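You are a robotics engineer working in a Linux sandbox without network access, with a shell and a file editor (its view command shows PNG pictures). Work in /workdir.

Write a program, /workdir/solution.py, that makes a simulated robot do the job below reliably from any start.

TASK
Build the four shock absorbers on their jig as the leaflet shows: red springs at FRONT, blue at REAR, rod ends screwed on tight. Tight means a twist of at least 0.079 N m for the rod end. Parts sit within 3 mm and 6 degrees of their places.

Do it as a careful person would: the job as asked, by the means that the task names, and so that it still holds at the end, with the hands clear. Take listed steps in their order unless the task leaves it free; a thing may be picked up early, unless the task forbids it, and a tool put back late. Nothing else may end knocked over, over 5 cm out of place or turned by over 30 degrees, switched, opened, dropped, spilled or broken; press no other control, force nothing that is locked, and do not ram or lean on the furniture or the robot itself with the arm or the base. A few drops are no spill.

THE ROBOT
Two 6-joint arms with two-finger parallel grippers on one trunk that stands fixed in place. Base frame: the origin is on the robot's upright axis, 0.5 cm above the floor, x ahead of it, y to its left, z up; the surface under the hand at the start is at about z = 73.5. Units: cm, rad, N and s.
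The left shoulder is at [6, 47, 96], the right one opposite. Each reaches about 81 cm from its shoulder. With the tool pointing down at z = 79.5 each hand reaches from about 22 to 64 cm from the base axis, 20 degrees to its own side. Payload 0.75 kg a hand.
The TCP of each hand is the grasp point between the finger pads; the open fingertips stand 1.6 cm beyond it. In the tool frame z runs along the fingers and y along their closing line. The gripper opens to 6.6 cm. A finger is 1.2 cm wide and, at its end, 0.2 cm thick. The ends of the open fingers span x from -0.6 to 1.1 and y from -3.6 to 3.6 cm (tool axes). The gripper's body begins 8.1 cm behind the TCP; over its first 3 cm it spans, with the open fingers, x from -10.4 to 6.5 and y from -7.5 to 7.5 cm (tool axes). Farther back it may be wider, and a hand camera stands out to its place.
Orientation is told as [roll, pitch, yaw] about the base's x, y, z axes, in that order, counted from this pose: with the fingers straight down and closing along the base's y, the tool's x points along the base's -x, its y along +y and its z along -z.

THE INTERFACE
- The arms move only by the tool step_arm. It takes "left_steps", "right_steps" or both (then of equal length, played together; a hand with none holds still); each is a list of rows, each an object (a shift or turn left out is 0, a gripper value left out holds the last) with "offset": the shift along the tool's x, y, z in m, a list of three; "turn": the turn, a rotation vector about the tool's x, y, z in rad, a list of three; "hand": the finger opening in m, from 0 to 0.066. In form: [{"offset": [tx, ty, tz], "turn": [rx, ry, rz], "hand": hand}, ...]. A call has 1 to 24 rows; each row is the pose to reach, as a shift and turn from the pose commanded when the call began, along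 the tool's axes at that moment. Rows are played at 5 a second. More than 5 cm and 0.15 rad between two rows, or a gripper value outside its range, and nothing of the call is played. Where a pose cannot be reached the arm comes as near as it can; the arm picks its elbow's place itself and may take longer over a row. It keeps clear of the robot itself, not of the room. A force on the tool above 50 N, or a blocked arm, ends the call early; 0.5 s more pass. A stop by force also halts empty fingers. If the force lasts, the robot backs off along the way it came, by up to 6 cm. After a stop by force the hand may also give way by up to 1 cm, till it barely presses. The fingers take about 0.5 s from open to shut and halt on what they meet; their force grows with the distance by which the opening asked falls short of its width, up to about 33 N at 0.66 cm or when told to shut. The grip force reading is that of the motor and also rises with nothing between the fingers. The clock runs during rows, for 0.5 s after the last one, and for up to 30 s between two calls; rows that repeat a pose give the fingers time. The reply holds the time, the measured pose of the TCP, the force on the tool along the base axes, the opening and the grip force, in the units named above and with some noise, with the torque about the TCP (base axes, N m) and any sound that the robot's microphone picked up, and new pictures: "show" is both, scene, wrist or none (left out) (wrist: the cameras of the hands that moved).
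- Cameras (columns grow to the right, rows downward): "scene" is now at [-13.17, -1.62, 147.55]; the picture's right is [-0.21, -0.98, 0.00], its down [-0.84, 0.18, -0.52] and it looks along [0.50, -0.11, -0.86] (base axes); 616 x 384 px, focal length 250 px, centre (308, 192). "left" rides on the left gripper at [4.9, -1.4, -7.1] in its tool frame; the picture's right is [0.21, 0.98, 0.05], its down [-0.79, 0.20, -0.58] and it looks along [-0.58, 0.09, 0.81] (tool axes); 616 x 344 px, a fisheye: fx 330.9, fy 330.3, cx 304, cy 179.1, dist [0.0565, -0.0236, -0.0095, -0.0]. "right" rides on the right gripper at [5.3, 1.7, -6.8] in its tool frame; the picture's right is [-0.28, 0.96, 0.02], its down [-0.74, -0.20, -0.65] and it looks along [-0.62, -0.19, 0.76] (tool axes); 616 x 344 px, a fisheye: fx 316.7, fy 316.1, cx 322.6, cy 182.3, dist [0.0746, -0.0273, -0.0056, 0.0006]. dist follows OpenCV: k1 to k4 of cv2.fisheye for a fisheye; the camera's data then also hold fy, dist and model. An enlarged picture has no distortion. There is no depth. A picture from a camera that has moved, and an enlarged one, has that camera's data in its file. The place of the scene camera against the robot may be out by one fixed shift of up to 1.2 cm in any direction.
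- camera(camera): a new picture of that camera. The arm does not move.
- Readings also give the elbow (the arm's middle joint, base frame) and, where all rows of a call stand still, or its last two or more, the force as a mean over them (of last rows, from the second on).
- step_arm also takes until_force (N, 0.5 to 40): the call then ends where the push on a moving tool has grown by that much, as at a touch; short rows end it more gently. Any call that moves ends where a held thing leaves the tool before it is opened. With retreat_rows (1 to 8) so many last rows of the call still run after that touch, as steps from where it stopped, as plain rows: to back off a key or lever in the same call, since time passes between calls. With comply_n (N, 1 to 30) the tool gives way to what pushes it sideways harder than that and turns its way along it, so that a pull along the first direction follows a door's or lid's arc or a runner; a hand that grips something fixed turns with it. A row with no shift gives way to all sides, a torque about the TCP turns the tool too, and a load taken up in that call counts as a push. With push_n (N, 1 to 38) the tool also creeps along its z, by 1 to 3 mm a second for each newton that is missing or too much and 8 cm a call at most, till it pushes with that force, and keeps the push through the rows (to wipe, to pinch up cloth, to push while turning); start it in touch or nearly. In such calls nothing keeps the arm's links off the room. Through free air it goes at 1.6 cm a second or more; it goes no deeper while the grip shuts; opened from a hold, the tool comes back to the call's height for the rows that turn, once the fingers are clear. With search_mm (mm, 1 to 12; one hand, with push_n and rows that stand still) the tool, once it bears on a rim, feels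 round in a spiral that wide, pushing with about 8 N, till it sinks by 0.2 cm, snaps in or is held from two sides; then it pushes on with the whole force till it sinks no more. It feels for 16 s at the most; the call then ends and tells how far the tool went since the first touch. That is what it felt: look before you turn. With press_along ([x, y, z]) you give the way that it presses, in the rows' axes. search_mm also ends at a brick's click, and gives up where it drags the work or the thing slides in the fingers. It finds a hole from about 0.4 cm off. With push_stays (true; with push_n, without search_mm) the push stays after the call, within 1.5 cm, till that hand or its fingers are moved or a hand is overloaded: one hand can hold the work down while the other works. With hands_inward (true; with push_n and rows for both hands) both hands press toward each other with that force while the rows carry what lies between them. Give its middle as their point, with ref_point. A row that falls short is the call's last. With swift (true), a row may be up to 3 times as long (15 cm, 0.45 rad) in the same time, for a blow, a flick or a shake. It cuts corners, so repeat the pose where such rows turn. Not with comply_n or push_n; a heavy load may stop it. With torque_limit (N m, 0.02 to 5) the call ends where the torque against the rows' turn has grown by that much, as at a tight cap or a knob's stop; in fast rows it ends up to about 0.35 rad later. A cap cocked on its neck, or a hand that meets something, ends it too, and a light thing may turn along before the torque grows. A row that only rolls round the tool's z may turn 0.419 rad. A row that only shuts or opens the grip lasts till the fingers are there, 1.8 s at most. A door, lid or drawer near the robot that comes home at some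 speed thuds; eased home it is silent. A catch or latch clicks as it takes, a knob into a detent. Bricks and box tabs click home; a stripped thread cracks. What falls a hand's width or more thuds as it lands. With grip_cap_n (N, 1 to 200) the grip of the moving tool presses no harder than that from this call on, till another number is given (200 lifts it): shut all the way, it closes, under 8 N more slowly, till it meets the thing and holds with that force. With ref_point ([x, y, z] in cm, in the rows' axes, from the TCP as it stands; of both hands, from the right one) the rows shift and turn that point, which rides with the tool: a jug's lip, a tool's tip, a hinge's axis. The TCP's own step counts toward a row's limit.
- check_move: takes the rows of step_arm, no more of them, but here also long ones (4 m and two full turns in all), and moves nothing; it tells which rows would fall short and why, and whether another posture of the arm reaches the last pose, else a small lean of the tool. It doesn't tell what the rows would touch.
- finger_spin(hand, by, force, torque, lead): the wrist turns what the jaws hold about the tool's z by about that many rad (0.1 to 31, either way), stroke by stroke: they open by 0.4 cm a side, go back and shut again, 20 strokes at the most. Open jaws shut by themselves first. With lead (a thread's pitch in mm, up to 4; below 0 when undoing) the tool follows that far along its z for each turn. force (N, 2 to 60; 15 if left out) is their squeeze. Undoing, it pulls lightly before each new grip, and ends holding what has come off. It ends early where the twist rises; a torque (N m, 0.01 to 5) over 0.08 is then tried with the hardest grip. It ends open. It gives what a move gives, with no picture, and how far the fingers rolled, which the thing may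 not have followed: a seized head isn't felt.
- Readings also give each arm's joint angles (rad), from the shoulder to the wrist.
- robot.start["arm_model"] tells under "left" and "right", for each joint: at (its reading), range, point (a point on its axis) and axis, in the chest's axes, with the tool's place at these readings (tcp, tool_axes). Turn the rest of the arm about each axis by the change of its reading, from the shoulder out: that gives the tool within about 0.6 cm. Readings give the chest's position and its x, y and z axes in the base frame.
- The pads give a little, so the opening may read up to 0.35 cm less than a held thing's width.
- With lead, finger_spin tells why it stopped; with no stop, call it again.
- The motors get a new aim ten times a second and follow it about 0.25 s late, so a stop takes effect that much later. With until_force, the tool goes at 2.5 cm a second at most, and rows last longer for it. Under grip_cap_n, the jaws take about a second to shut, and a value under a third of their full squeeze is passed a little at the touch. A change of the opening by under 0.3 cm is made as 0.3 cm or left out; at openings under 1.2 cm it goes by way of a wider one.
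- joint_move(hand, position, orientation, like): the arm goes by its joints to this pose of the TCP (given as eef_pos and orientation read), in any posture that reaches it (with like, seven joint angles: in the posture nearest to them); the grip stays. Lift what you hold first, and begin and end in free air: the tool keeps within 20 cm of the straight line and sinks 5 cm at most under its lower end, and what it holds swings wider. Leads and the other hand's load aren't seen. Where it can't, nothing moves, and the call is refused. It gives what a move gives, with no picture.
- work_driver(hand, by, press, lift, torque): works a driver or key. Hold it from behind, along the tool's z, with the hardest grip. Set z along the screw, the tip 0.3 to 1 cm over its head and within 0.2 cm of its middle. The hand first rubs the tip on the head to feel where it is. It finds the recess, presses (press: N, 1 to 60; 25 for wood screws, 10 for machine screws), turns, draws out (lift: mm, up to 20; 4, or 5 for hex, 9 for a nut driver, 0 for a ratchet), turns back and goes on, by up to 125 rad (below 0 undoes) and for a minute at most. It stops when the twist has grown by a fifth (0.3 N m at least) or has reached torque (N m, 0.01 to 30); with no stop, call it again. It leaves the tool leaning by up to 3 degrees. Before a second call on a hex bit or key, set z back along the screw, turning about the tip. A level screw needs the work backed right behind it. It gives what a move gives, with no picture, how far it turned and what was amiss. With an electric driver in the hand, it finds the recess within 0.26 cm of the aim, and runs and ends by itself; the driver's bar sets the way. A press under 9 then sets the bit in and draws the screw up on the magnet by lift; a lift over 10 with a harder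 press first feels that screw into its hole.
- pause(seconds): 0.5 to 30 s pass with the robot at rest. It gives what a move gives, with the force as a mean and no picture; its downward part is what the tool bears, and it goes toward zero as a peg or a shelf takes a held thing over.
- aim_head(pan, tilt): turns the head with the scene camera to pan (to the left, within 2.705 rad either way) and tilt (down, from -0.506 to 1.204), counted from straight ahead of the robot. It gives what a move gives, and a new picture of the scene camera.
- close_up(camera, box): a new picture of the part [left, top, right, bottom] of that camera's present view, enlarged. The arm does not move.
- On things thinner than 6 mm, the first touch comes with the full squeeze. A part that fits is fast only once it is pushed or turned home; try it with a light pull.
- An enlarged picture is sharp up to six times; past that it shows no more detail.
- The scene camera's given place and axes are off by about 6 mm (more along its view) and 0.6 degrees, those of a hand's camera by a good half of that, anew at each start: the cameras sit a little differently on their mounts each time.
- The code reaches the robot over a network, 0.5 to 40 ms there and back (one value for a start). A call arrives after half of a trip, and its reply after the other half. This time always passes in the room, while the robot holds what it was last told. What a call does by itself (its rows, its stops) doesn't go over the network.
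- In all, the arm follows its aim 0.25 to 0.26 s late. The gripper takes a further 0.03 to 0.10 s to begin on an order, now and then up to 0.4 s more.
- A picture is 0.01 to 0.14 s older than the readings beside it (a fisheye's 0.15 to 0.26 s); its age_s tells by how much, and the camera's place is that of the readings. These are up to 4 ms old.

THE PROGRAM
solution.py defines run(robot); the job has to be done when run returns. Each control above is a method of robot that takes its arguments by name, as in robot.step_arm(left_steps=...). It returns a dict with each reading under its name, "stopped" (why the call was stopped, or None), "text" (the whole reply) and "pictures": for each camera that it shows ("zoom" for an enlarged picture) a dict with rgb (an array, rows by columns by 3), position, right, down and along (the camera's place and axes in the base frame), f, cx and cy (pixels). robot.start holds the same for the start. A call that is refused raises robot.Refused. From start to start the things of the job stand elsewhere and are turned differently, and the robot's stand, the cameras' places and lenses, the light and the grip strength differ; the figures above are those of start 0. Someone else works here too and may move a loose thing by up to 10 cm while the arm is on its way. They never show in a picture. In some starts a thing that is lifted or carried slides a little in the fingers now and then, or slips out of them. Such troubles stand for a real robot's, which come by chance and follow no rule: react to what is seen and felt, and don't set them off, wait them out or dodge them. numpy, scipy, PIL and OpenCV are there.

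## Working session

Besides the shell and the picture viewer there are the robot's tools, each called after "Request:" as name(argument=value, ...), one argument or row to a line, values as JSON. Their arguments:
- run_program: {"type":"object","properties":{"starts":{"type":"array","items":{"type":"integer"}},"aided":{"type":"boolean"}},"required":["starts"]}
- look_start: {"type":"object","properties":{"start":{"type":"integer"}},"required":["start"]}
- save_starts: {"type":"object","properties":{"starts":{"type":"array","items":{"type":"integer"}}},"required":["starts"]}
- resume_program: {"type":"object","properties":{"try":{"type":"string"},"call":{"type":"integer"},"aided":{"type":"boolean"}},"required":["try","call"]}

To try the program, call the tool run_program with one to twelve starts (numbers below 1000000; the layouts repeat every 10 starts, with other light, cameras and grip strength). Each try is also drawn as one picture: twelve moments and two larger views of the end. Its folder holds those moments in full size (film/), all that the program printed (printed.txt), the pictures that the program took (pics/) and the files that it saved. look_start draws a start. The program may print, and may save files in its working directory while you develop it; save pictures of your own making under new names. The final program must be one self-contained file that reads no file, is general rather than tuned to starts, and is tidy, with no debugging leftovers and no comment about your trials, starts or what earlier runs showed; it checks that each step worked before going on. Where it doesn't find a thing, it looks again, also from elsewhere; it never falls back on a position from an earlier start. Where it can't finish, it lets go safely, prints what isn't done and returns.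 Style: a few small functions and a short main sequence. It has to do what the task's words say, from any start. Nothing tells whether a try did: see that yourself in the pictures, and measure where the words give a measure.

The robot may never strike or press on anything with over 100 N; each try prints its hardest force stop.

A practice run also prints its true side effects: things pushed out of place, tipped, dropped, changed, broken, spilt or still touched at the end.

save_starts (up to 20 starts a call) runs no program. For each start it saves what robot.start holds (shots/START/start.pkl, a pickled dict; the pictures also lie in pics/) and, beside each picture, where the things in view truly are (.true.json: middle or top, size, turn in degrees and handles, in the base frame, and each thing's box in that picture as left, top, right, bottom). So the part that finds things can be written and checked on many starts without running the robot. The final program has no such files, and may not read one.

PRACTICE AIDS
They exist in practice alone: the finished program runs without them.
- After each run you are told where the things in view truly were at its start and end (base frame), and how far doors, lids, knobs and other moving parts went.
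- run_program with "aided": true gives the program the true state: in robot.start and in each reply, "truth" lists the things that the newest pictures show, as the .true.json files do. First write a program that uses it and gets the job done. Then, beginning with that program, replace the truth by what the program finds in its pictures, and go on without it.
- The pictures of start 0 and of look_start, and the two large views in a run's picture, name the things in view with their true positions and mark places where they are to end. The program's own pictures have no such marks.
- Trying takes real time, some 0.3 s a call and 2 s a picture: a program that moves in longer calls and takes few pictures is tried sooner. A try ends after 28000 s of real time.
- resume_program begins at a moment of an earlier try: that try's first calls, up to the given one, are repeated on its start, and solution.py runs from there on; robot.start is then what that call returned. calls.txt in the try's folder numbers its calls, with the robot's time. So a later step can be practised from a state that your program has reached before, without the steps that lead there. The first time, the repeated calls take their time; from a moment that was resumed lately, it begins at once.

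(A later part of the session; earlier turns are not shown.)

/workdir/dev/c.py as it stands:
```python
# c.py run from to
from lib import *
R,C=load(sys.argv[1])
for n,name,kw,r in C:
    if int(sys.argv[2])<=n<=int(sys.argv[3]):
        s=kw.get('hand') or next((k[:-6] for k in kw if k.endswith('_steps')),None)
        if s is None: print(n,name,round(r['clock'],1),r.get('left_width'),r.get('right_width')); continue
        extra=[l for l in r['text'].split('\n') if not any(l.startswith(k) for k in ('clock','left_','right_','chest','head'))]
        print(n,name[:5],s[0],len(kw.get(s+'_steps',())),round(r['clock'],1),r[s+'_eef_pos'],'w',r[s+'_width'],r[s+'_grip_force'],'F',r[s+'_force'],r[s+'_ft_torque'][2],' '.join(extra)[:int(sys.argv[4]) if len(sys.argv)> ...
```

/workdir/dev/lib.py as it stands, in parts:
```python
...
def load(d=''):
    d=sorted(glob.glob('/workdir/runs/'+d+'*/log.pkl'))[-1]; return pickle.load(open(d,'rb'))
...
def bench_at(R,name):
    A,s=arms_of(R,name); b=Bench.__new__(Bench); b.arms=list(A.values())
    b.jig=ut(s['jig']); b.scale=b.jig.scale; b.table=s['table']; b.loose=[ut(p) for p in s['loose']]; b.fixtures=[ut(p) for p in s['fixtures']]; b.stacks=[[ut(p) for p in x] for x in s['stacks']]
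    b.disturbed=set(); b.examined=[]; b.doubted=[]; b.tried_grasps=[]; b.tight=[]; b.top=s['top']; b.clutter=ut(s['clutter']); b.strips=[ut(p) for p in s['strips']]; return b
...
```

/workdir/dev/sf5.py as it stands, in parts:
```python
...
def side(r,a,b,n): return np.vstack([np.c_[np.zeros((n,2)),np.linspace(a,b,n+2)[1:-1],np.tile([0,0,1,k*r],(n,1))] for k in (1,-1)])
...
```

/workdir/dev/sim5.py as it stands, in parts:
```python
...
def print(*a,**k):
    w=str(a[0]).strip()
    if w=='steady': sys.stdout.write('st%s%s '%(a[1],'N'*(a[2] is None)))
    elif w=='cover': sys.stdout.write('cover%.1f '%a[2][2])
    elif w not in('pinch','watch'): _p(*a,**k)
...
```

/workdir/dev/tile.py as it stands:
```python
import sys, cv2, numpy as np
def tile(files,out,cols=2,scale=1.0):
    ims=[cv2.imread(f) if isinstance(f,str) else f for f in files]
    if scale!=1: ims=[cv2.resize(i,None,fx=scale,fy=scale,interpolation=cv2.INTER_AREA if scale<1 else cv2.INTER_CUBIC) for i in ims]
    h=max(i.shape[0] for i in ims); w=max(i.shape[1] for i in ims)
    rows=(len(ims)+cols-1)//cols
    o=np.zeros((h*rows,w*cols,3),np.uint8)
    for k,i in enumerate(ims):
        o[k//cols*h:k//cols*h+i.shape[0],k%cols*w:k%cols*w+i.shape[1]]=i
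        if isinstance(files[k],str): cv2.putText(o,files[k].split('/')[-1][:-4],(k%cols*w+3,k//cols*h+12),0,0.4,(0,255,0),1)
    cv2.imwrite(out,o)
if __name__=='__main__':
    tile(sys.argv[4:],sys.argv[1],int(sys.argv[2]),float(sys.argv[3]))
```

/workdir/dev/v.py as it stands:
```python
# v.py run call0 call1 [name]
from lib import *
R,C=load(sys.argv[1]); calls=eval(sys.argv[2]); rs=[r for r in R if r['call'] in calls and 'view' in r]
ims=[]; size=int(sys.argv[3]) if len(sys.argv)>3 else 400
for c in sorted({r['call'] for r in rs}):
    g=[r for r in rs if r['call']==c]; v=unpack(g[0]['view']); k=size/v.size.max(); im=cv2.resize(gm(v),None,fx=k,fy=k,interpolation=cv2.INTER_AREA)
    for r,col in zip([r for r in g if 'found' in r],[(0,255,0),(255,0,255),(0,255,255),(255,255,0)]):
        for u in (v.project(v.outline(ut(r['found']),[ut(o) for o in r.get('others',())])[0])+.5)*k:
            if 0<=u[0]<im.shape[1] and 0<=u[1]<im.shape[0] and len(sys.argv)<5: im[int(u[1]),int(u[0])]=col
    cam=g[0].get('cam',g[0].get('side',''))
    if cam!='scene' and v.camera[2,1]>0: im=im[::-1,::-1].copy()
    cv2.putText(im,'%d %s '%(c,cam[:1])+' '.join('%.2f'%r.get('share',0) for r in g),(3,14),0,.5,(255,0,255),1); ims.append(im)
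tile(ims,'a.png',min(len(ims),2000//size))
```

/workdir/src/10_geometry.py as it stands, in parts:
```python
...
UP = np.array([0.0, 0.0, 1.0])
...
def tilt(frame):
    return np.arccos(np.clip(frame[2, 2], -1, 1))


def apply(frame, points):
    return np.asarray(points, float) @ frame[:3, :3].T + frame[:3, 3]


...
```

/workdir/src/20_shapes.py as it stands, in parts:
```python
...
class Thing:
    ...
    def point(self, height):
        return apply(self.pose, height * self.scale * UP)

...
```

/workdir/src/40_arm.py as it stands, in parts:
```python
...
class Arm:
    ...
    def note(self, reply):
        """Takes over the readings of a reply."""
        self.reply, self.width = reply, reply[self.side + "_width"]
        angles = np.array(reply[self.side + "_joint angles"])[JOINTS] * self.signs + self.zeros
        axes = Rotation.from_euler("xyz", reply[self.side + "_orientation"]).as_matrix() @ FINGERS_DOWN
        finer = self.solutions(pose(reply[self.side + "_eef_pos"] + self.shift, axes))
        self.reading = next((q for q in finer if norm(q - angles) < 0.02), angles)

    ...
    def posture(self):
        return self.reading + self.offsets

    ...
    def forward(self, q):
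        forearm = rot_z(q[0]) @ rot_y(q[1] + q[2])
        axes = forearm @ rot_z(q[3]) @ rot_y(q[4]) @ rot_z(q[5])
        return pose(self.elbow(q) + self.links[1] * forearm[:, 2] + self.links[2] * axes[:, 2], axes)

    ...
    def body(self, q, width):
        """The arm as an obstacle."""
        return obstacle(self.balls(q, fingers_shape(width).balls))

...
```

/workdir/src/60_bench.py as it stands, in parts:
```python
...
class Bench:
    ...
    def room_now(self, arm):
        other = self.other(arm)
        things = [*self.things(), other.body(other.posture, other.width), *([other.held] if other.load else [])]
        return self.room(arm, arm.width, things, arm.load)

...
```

```bash
cd /workdir/dev; python3 - <<'EOF'
from lib import *
R,C=load('056_start77'); b=bench_at(R,'collar 2 try 0'); L,Rt=b.arms
room=b.room_now(L); O=Rt.body(Rt.posture,Rt.width).balls; print(L.offsets,L.shift,Rt.offsets,Rt.shift)
for a in np.arange(0,.46,.03):
    q=L.posture+a*np.array([0,-1,0,0,np.cos(L.posture[3]),0]); B=L.body(q,L.width).balls; D=cdist(B[:,:3],O[:,:3])-B[:,3:]-O[:,3]; i,j=np.unravel_index(D.argmin(),D.shape)
    print(round(a,2),L.forward(q)[:3,3],round(room(q,min(3.5,.2*a*70)),2),round(D.min(),2),apply(inv(L.forward(q)),B[i,:3]),B[i,3].round(1),apply(inv(Rt.tool),O[j,:3]),O[j,3],'in right frame',apply(inv(Rt.tool),B[i,:3]))
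EOF
python3 v.py 056_start77 '[310]' 500; python3 c.py 056_start77 285 296 10
```

```text
[-0.008 -0.002  0.003  0.024 -0.062 -0.009] [-0.043  0.024 -0.129] [ 0.006  0.004 -0.006 -0.02  -0.043  0.074] [ 0.043 -0.024  0.129]
0.0 [ 40.305 -13.685  85.321] 6.22 8.4 [ -8.   -1.5 -13. ] 3.6 [ -1.5   6.  -10. ] 2.5 in right frame [ -6.81   19.411 -11.522]
0.03 [ 40.481 -13.708  87.362] 4.95 8.77 [ -8.   -1.5 -13. ] 3.6 [ -1.5   6.  -10. ] 2.5 in right frame [ -7.     19.373 -13.456]
0.06 [ 40.635 -13.673  89.399] 4.27 7.58 [-0.869 -4.182 -1.7  ] 0.7 [ -1.5   6.  -10. ] 2.5 in right frame [-2.05  14.666 -3.689]
0.09 [ 40.767 -13.579  91.431] 3.28 6.11 [-0.455 -3.75   0.1  ] 0.3 [ -1.5   6.  -10. ] 2.5 in right frame [-1.995 13.07  -4.523]
0.12 [ 40.876 -13.428  93.456] 2.2 4.64 [-0.133 -3.414  1.5  ] 0.1 [ -1.5   6.  -10. ] 2.5 in right frame [-2.016 11.785 -5.658]
0.15 [ 40.964 -13.219  95.472] 1.39 3.49 [-0.133 -3.414  1.5  ] 0.1 [ -1.5   6.  -10. ] 2.5 in right frame [-2.215 11.624 -7.758]
0.18 [ 41.03  -12.952  97.477] 1.01 2.96 [-0.133 -3.414  1.5  ] 0.1 [ -1.5   6.  -10. ] 2.5 in right frame [-2.475 11.483 -9.848]
0.21 [ 41.075 -12.629  99.47 ] 0.97 3.24 [-0.133 -3.414  1.5  ] 0.1 [ -1.5   6.  -10. ] 2.5 in right frame [ -2.795  11.363 -11.926]
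0.24 [ 41.098 -12.25  101.448] 1.09 4.09 [ 0.801 -3.414  1.5  ] 0.1 [ -1.5   6.  -10. ] 2.5 in right frame [ -3.176  11.666 -13.148]
0.27 [ 41.099 -11.815 103.409] 1.14 4.45 [-0.133  3.414  1.5  ] 0.1 [ -8.    1.5 -13. ] 3.6 in right frame [-10.036   9.158 -14.924]
0.3 [ 41.079 -11.325 105.352] 1.34 5.22 [0.334 3.414 1.5  ] 0.1 [ -8.    1.5 -13. ] 3.6 in right frame [-10.506   9.361 -16.398]
0.33 [ 41.039 -10.781 107.275] 1.36 5.29 [-0.133 -3.414  1.5  ] 0.1 [  4.111   7.317 -21.72 ] 4.285714285714286 in right frame [ -4.662  11.085 -20.083]
0.36 [ 40.977 -10.184 109.175] 1.46 5.72 [-0.133 -3.414  1.5  ] 0.1 [  4.111   7.317 -21.72 ] 4.285714285714286 in right frame [ -5.273  11.066 -22.073]
0.39 [ 40.896  -9.533 111.053] 1.65 6.46 [ 0.801 -3.414  1.5  ] 0.1 [  4.111   7.317 -21.72 ] 4.285714285714286 in right frame [ -5.82   11.435 -23.19 ]
0.42 [ 40.794  -8.831 112.904] 1.92 7.51 [ 0.801 -3.414  1.5  ] 0.1 [  4.111   7.317 -21.72 ] 4.285714285714286 in right frame [ -6.517  11.448 -25.132]
0.45 [ 40.672  -8.078 114.729] 2.27 8.84 [ 0.801 -3.414  1.5  ] 0.1 [  4.111   7.317 -21.72 ] 4.285714285714286 in right frame [ -7.269  11.48  -27.049]
286 joint r 0 371.3 [42.68, -32.07, 83.14] w 2.95 33.0 F [1.4, 1.5, -7.5] -0.02 
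287 joint r 0 373.0 [50.15, -20.2, 96.25] w 2.95 33.1 F [-16.2, -10.5, -4.9] 0.01 
288 joint r 0 373.9 [51.79, -19.15, 89.98] w 2.95 32.4 F [-10.4, -6.6, 0.5] 0.0 
289 joint l 0 375.4 [17.18, 59.33, 101.48] w 6.6 0.1 F [6.1, 5.5, 2.5] 0.03 
290 joint l 0 377.3 [44.03, 49.68, 105.37] w 6.6 0.0 F [-9.3, 2.0, -2.3] 0.18 
291 joint l 0 379.2 [38.62, -1.95, 106.49] w 6.6 0.1 F [-4.1, 13.0, -2.1] 0.18 
292 joint l 0 380.6 [40.97, -12.22, 85.05] w 6.6 0.0 F [-6.7, 17.4, 3.5] 0.3 
293 pause 381.6 6.6 2.95
295 step_ r 4 383.3 [51.82, -19.16, 88.64] w 2.95 32.8 F [2.6, 1.7, 4.3] 0.07 right join
```

```bash
cd /workdir/dev; awk '$1>=1423 && $1<=1436' ../runs/056_start81/calls.txt | tr '\n' ';'; awk '$1>=1452 && $1<=1462' ../runs/056_start81/calls.txt | tr '\n' ';'; cat p.py; grep -h -A1 "^-- screw" ../runs/056_start{81,72,73,74,80}/log.txt | grep '^(' | cut -c1-135; python3 p.py 056_start81 "[$(awk '$1>=1423 && $1<=1462 && /close_up/{printf "%s,",$1}' ../runs/056_start81/calls.txt)]" 480
```

```text
1423 1854.4 s close_up;1424 1856.4 s joint_move;1425 1858.2 s joint_move;1426 1861.5 s step_arm;1427 1862.6 s step_arm;1428 1864.3 s step_arm;1429 1864.4 s close_up;1430 1866.0 s joint_move;1431 1869.3 s joint_move;1432 1870.3 s pause;1433 1870.3 s close_up;1434 1872.2 s step_arm;1435 1872.2 s close_up;1436 1874.2 s step_arm;1452 1901.0 s pause;1453 1902.0 s pause;1454 1903.1 s step_arm;1455 1905.0 s step_arm;1456 1906.3 s step_arm;1457 1908.9 s joint_move;1458 1909.9 s pause;1459 1909.9 s close_up;1460 1912.1 s joint_move;1461 1913.8 s joint_move;1462 1915.7 s joint_move;# p.py run calls [size]: raw pictures by call number
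import sys,glob,cv2,numpy as np,json,os
from tile import tile
d=sorted(glob.glob('/workdir/runs/'+sys.argv[1]+'*'))[-1]; size=int(sys.argv[3]) if len(sys.argv)>3 else 330; ims=[]
fs=sorted((f for f in glob.glob(d+'/pics/*_zoom.png')),key=lambda f:int(os.path.basename(f).split('_')[0]))
cs=[int(l.split()[0]) for l in open(d+'/calls.txt') if 'close_up' in l]; F=dict(zip(cs[::-1],fs[::-1]))
for c in eval(sys.argv[2]):
    if c in F:
        f=F[c]; im=cv2.imread(f); k=size/max(im.shape[:2]); im=cv2.resize((255*(im/255.)**.7).astype(np.uint8),None,fx=k,fy=k,interpolation=cv2.INTER_AREA)
        if json.load(open(f[:-4]+'.json'))['down'][2]>0: im=im[::-1,::-1].copy()
        cv2.putText(im,str(c),(3,14),0,.5,(255,0,255),1); ims.append(im)
tile(ims,'a.png',min(len(ims),1700//size))
(1.32 1.32 0.14) (0.60 0.60 0.09) (1.32 1.32 0.19) (0.60 0.60 0.13) (1.29 1.29 0.19) (0.60 0.60 0.17) (1.32 1.29 0.12) (0.60 0.60 0.14)
(1.32 1.29 0.14) (0.60 0.60 0.14) (1.32 1.29 0.10) (0.60 0.60 0.12) (1.32 1.29 0.17) (0.60 0.60 0.15) (1.29 1.29 0.16) (0.60 0.60 0.13)
(1.35 1.32 0.19) (0.60 0.60 0.21) (1.29 1.29 0.17) (0.60 0.60 0.14) (1.32 1.29 0.19) (0.60 0.60 0.19) (1.32 1.32 0.19) (0.60 0.60 0.16)
(1.32 1.29 0.21) (0.99 0.96 0.20) (1.41 1.41 0.17) Setback: the rod end is not on its rod
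(1.26 1.24 0.13) (0.58 0.58 0.13) (1.24 1.24 0.12) (0.59 0.59 0.13) (1.24 1.24 0.10) (0.59 0.59 0.10) (1.24 1.24 0.14) (0.59 0.58 0.13)
(0.58 0.58 0.14) (1.24 1.24 0.11) (0.58 0.58 0.08) (1.24 1.24 0.10) (0.58 0.58 0.11) (1.24 1.24 0.13) (0.58 0.58 0.10) (1.24 1.24 0.14)
(0.58 0.58 0.19) (1.24 1.24 0.03) (0.58 0.58 0.17) (1.24 1.24 0.10) (0.58 0.58 0.17) (1.24 1.24 0.15) (0.58 0.58 0.18) (1.24 1.24 -0.01
(0.58 0.58 0.02) (1.24 1.24 0.02) (0.58 0.58 0.02) (1.26 1.24 0.10) (0.59 0.58 0.02) (1.24 1.24 0.06) (0.59 0.59 -0.03) (1.24 1.24 0.02
(0.58 0.58 0.16) (1.25 1.25 0.16) (0.58 0.58 0.11) (1.25 1.25 0.10) (0.58 0.58 0.18) (1.27 1.25 0.14) (0.58 0.58 0.11) (1.25 1.25 -0.10
(1.25 1.25 0.09) (0.58 0.58 0.09) (1.24 1.25 0.05) (0.91 0.58 0.05) (1.23 1.23 0.09) (0.89 0.58 0.08) (1.23 1.22 0.08) (0.58 0.58 0.05)
(1.25 1.25 0.07) (0.58 0.58 0.03) (1.25 1.24 0.05) (0.58 0.58 0.08) (1.25 1.25 -0.03) (0.58 0.58 0.02) (1.25 1.25 0.06) (0.58 0.58 0.09
(1.27 1.25 0.01) (0.58 0.58 0.02) (1.25 1.25 0.03) (0.59 0.58 0.03) (1.25 1.25 0.02) (0.59 0.59 0.03) (1.25 1.25 0.00) (0.58 0.58 0.02)
(1.52 1.52 0.11) (0.65 0.65 0.11) (1.44 1.44 0.08) (0.65 0.65 0.18) (1.44 1.44 0.08) (0.65 0.65 0.11) (1.44 1.44 0.12) (0.65 0.65 0.12)
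(1.44 1.44 0.10) (0.65 0.65 0.10) (1.44 1.44 0.08) (0.65 0.65 0.08) (1.44 1.44 0.10) (0.65 0.65 0.12) (1.44 1.44 0.08) (0.65 0.65 0.07)
(1.44 1.44 0.17) (0.65 0.65 0.15) (1.44 1.44 0.18) (0.68 0.65 0.11) (1.44 1.44 0.16) (0.65 0.65 0.13) (1.44 1.44 0.18) (0.65 0.65 0.18)
(1.44 1.44 0.00) (0.65 0.65 0.00) (1.44 1.44 0.02) (0.65 0.65 -0.01) (1.44 1.44 0.02) (0.65 0.65 0.03) (1.44 1.44 0.05) (0.65 0.65 0.04
(1.33 1.29 0.13) (0.62 0.62 0.10) (1.29 1.29 0.16) (0.62 0.62 0.15) (1.33 1.29 0.12) (0.62 0.62 0.11) (1.33 1.29 0.15) (0.62 0.62 0.15)
(1.33 1.29 0.03) (0.62 0.62 0.06) (1.29 1.29 0.07) (0.62 0.62 0.03) (1.33 1.29 0.04) (0.62 0.62 0.05) (1.29 1.29 0.04) (0.62 0.62 0.05)
(0.62 0.62 0.10) (1.29 1.29 0.16) (0.62 0.62 0.13) (1.33 1.29 0.14) (0.62 0.62 0.18) (1.33 1.29 0.13) (0.62 0.62 0.15) (1.33 1.29 0.15)
(1.29 1.29 0.04) (0.62 0.62 0.06) (1.29 1.29 0.02) (0.62 0.62 0.05) (1.29 1.29 0.05) (0.62 0.62 0.02) (1.33 1.29 0.02) (0.62 0.62 0.08)
```

View /workdir/dev/a.png

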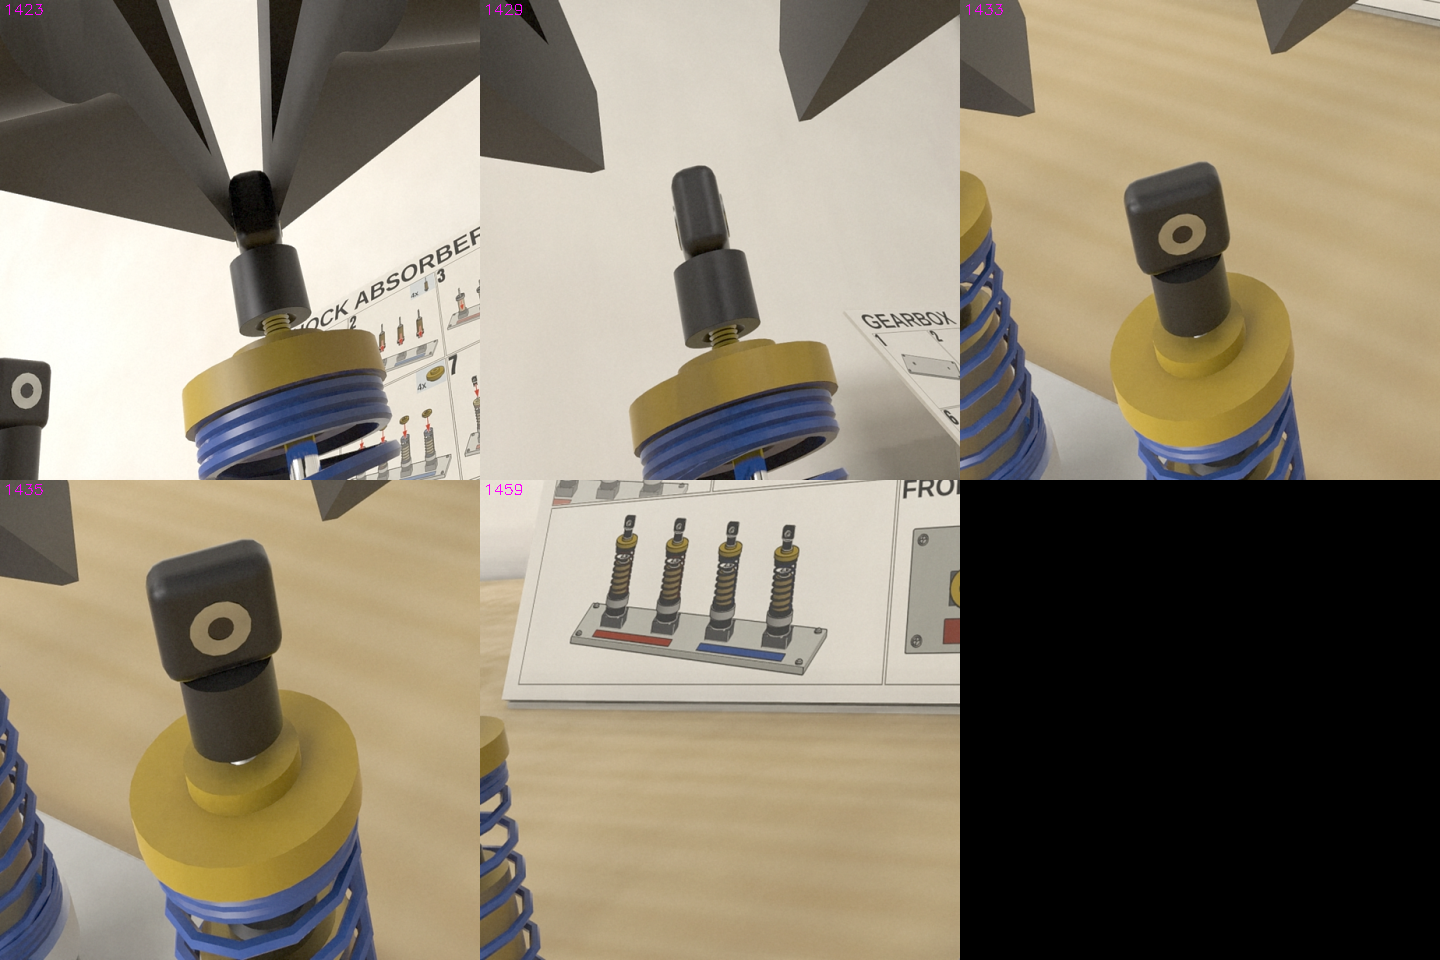

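```bash
cd /workdir/dev; cat > t23.py <<'EOF'
from lib import *
import os
for run in sys.argv[1:]:
    if not os.path.exists('/workdir/runs/'+run+'/log.pkl'): continue
    R,C=load(run); M=[r for r in R if r['tag']=='mark']
    for m,nx in zip(M,M[1:]+[dict(call=9999)]):
        if not m['name'].startswith('screw'): continue
        b=bench_at([m],m['name']); k=int(m['name'][-1]); part=b.stacks[k][-1]
        cs=[c for c in C if m['call']<c[0]<=nx['call']]; G=[i for i,c in enumerate(cs) if c[2].get('grip_cap_n',200)<100]
        if len(G)<5: continue
        a=b.arms['right_steps' in cs[G[0]][2]]; Z=[];Q=[]
        for n,i in enumerate(G[:-1][:20]):
            row=[]
            for c in cs[i-1:i+3]:
                a.note(c[3]); row.append(apply(a.tool,(.35,0,1.25))-part.point(1.85)-UP*max(.4-.07*n/4,0)); Q.append(a.posture)
            Z.append(row)
        Z=np.array(Z); d=Z[:,2]-Z[:,1]
        print(run[4:],k,a.side[0],'lean %3d'%np.degrees(np.pi-tilt(a.tool)),'q2 %.2f q4 %.2f'%(Q[1][2],Q[1][4]),'dq',(Q[2]-Q[1])[:3].round(2),'z',np.median(Z[:,:,2],0).round(2),'min %.2f'%Z[:,1,2].min(),'lift %.2f'%d[:,2].max(),'side %.2f %.2f'%(norm(Z[:,0,:2],axis=1).max(),norm(d[:,:2],axis=1).max()))
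EOF
timeout 280 python3 t23.py 052_start71 051_start61 056_start7{2,3,4,5,7,8,9} 056_start80
```

```text
start71 1 r lean  34 q2 0.46 q4 1.21 dq [ 0.28 -0.1   0.19] z [-0.11 -0.11 -0.09 -0.08] min -0.17 lift 0.04 side 0.36 0.40
start71 2 r lean  34 q2 0.82 q4 1.12 dq [ 0.3  -0.13  0.24] z [-0.05 -0.03 -0.02 -0.02] min -0.13 lift 0.04 side 0.26 0.32
start71 0 l lean  34 q2 0.68 q4 1.08 dq [ 0.29 -0.01  0.01] z [0.19 0.19 0.19 0.21] min 0.12 lift 0.03 side 0.32 0.38
start71 3 r lean  17 q2 0.90 q4 1.15 dq [ 0.16 -0.01  0.02] z [0.04 0.04 0.04 0.03] min -0.06 lift 0.07 side 0.26 0.33
start61 1 r lean  68 q2 1.19 q4 -0.76 dq [ 0.51  0.21 -0.43] z [0.29 0.27 0.38 0.28] min 0.20 lift 0.26 side 0.29 0.59
start61 2 r lean  34 q2 0.82 q4 1.12 dq [ 0.31 -0.13  0.24] z [-0.11 -0.09 -0.05 -0.05] min -0.20 lift 0.16 side 0.36 0.29
start61 0 l lean  34 q2 0.70 q4 1.07 dq [ 0.29 -0.01  0.01] z [0.17 0.18 0.18 0.18] min 0.07 lift 0.13 side 0.25 0.30
start61 3 r lean  17 q2 0.92 q4 1.14 dq [ 0.16 -0.01  0.02] z [-0.08 -0.11 -0.09 -0.07] min -0.19 lift 0.10 side 0.14 0.30
start72 1 r lean  34 q2 0.86 q4 1.13 dq [ 0.3  -0.17  0.31] z [0.19 0.2  0.22 0.21] min 0.08 lift 0.12 side 0.27 0.30
start72 2 r lean  17 q2 1.19 q4 0.89 dq [ 0.11  0.21 -0.39] z [0.07 0.08 0.06 0.08] min -0.03 lift 0.05 side 0.29 0.31
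start72 0 l lean  34 q2 0.77 q4 1.01 dq [ 0.29  0.01 -0.01] z [0.13 0.13 0.18 0.18] min -0.01 lift 0.10 side 0.25 0.25
start72 3 r lean   0 q2 1.07 q4 1.26 dq [ 0.01 -0.02  0.03] z [-0.19 -0.19 -0.01  0.04] min -0.25 lift 0.32 side 0.29 0.31
start73 1 l lean  34 q2 0.86 q4 1.01 dq [ 0.3  -0.04  0.08] z [0.03 0.03 0.   0.02] min -0.11 lift 0.03 side 0.28 0.36
start73 2 r lean  34 q2 0.74 q4 1.33 dq [ 0.27 -0.32  0.59] z [-0.16 -0.12 -0.1  -0.1 ] min -0.30 lift 0.39 side 0.36 0.30
start73 0 l lean  17 q2 0.85 q4 1.21 dq [ 0.15 -0.08  0.14] z [0.12 0.15 0.11 0.11] min 0.02 lift 0.08 side 0.26 0.27
start73 3 r lean   0 q2 0.86 q4 1.34 dq [-0.01 -0.02  0.04] z [-0.2  -0.2  -0.03 -0.01] min -0.30 lift 0.27 side 0.18 0.29
start74 1 r lean  34 q2 0.82 q4 1.02 dq [ 0.3   0.03 -0.05] z [0.03 0.05 0.01 0.06] min -0.04 lift -0.01 side 0.23 0.32
start74 2 r lean  34 q2 0.94 q4 1.18 dq [ 0.31 -0.2   0.36] z [0.33 0.34 0.31 0.36] min 0.22 lift 0.02 side 0.31 0.34
start74 0 l lean  34 q2 0.76 q4 1.19 dq [ 0.3  -0.16  0.29] z [ 0.02 -0.01  0.01  0.01] min -0.10 lift 0.04 side 0.28 0.29
start74 3 r lean   0 q2 0.90 q4 1.37 dq [-0.   -0.02  0.04] z [ 0.05  0.03  0.02 -0.01] min -0.07 lift 0.01 side 0.13 0.14
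start75 1 r lean  34 q2 0.71 q4 1.03 dq [ 0.29  0.02 -0.04] z [0.12 0.12 0.12 0.11] min -0.00 lift 0.05 side 0.35 0.34
start75 2 r lean  34 q2 1.17 q4 0.75 dq [ 0.31  0.12 -0.23] z [0.03 0.06 0.04 0.06] min 0.01 lift 0.04 side 0.28 0.24
start75 0 l lean  34 q2 0.77 q4 1.15 dq [ 0.3  -0.15  0.29] z [0.03 0.06 0.02 0.06] min -0.02 lift 0.02 side 0.24 0.26
start75 3 r lean  17 q2 1.12 q4 1.01 dq [ 0.17  0.03 -0.05] z [0.07 0.05 0.07 0.1 ] min -0.00 lift 0.07 side 0.18 0.30
start77 1 r lean  17 q2 1.17 q4 0.93 dq [ 0.14  0.14 -0.25] z [-0.59 -0.56 -0.17 -0.12] min -0.78 lift 0.65 side 0.26 0.22
start77 2 r lean   0 q2 1.01 q4 1.29 dq [ 0.   -0.02  0.04] z [-0.19 -0.18 -0.21 -0.14] min -0.26 lift 0.02 side 0.14 0.22
start77 0 r lean  34 q2 1.25 q4 0.66 dq [ 0.3   0.22 -0.41] z [0.17 0.19 0.19 0.19] min 0.11 lift 0.01 side 0.24 0.35
start77 3 r lean   0 q2 1.16 q4 1.23 dq [ 0.01 -0.02  0.03] z [-0.11 -0.11 -0.15 -0.1 ] min -0.21 lift 0.02 side 0.23 0.21
start78 1 r lean  34 q2 0.71 q4 1.17 dq [ 0.3  -0.15  0.29] z [0.19 0.19 0.17 0.21] min 0.10 lift 0.10 side 0.16 0.24
start78 2 r lean  17 q2 0.84 q4 1.24 dq [ 0.15 -0.1   0.18] z [-0.12 -0.05 -0.08 -0.1 ] min -0.14 lift 0.02 side 0.25 0.19
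start78 0 l lean  34 q2 0.86 q4 0.95 dq [ 0.3   0.06 -0.11] z [0.12 0.16 0.18 0.19] min 0.05 lift 0.06 side 0.30 0.24
start78 3 r lean   0 q2 0.94 q4 1.32 dq [ 0.   -0.03  0.04] z [-0.    0.01  0.01  0.03] min -0.09 lift 0.09 side 0.07 0.11
start79 1 l lean  34 q2 0.86 q4 0.98 dq [ 0.3 -0.   0. ] z [-0.01 -0.01 -0.    0.01] min -0.08 lift 0.05 side 0.28 0.24
start79 2 r lean  34 q2 0.92 q4 0.96 dq [ 0.31 -0.    0.  ] z [0.26 0.27 0.19 0.23] min 0.16 lift -0.02 side 0.23 0.29
start79 0 l lean  34 q2 0.86 q4 1.25 dq [ 0.29 -0.27  0.5 ] z [0.08 0.07 0.06 0.06] min -0.04 lift 0.06 side 0.27 0.18
start79 3 r lean  16 q2 0.84 q4 1.25 dq [ 0.14 -0.12  0.23] z [-0.09 -0.06 -0.09 -0.08] min -0.18 lift 0.03 side 0.23 0.32
start80 1 r lean  34 q2 0.72 q4 1.10 dq [ 0.3  -0.1   0.19] z [0.01 0.01 0.03 0.07] min -0.03 lift 0.04 side 0.32 0.24
start80 2 r lean  17 q2 0.86 q4 1.20 dq [ 0.16 -0.07  0.13] z [-0.24 -0.19 -0.2  -0.19] min -0.25 lift 0.04 side 0.23 0.19
start80 0 l lean  34 q2 0.96 q4 1.04 dq [ 0.31 -0.09  0.18] z [-0.04  0.   -0.05 -0.02] min -0.06 lift 0.02 side 0.25 0.27
start80 3 r lean   0 q2 0.96 q4 1.30 dq [-0.   -0.02  0.03] z [-0.17 -0.18 -0.16 -0.14] min -0.26 lift 0.05 side 0.24 0.19
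```

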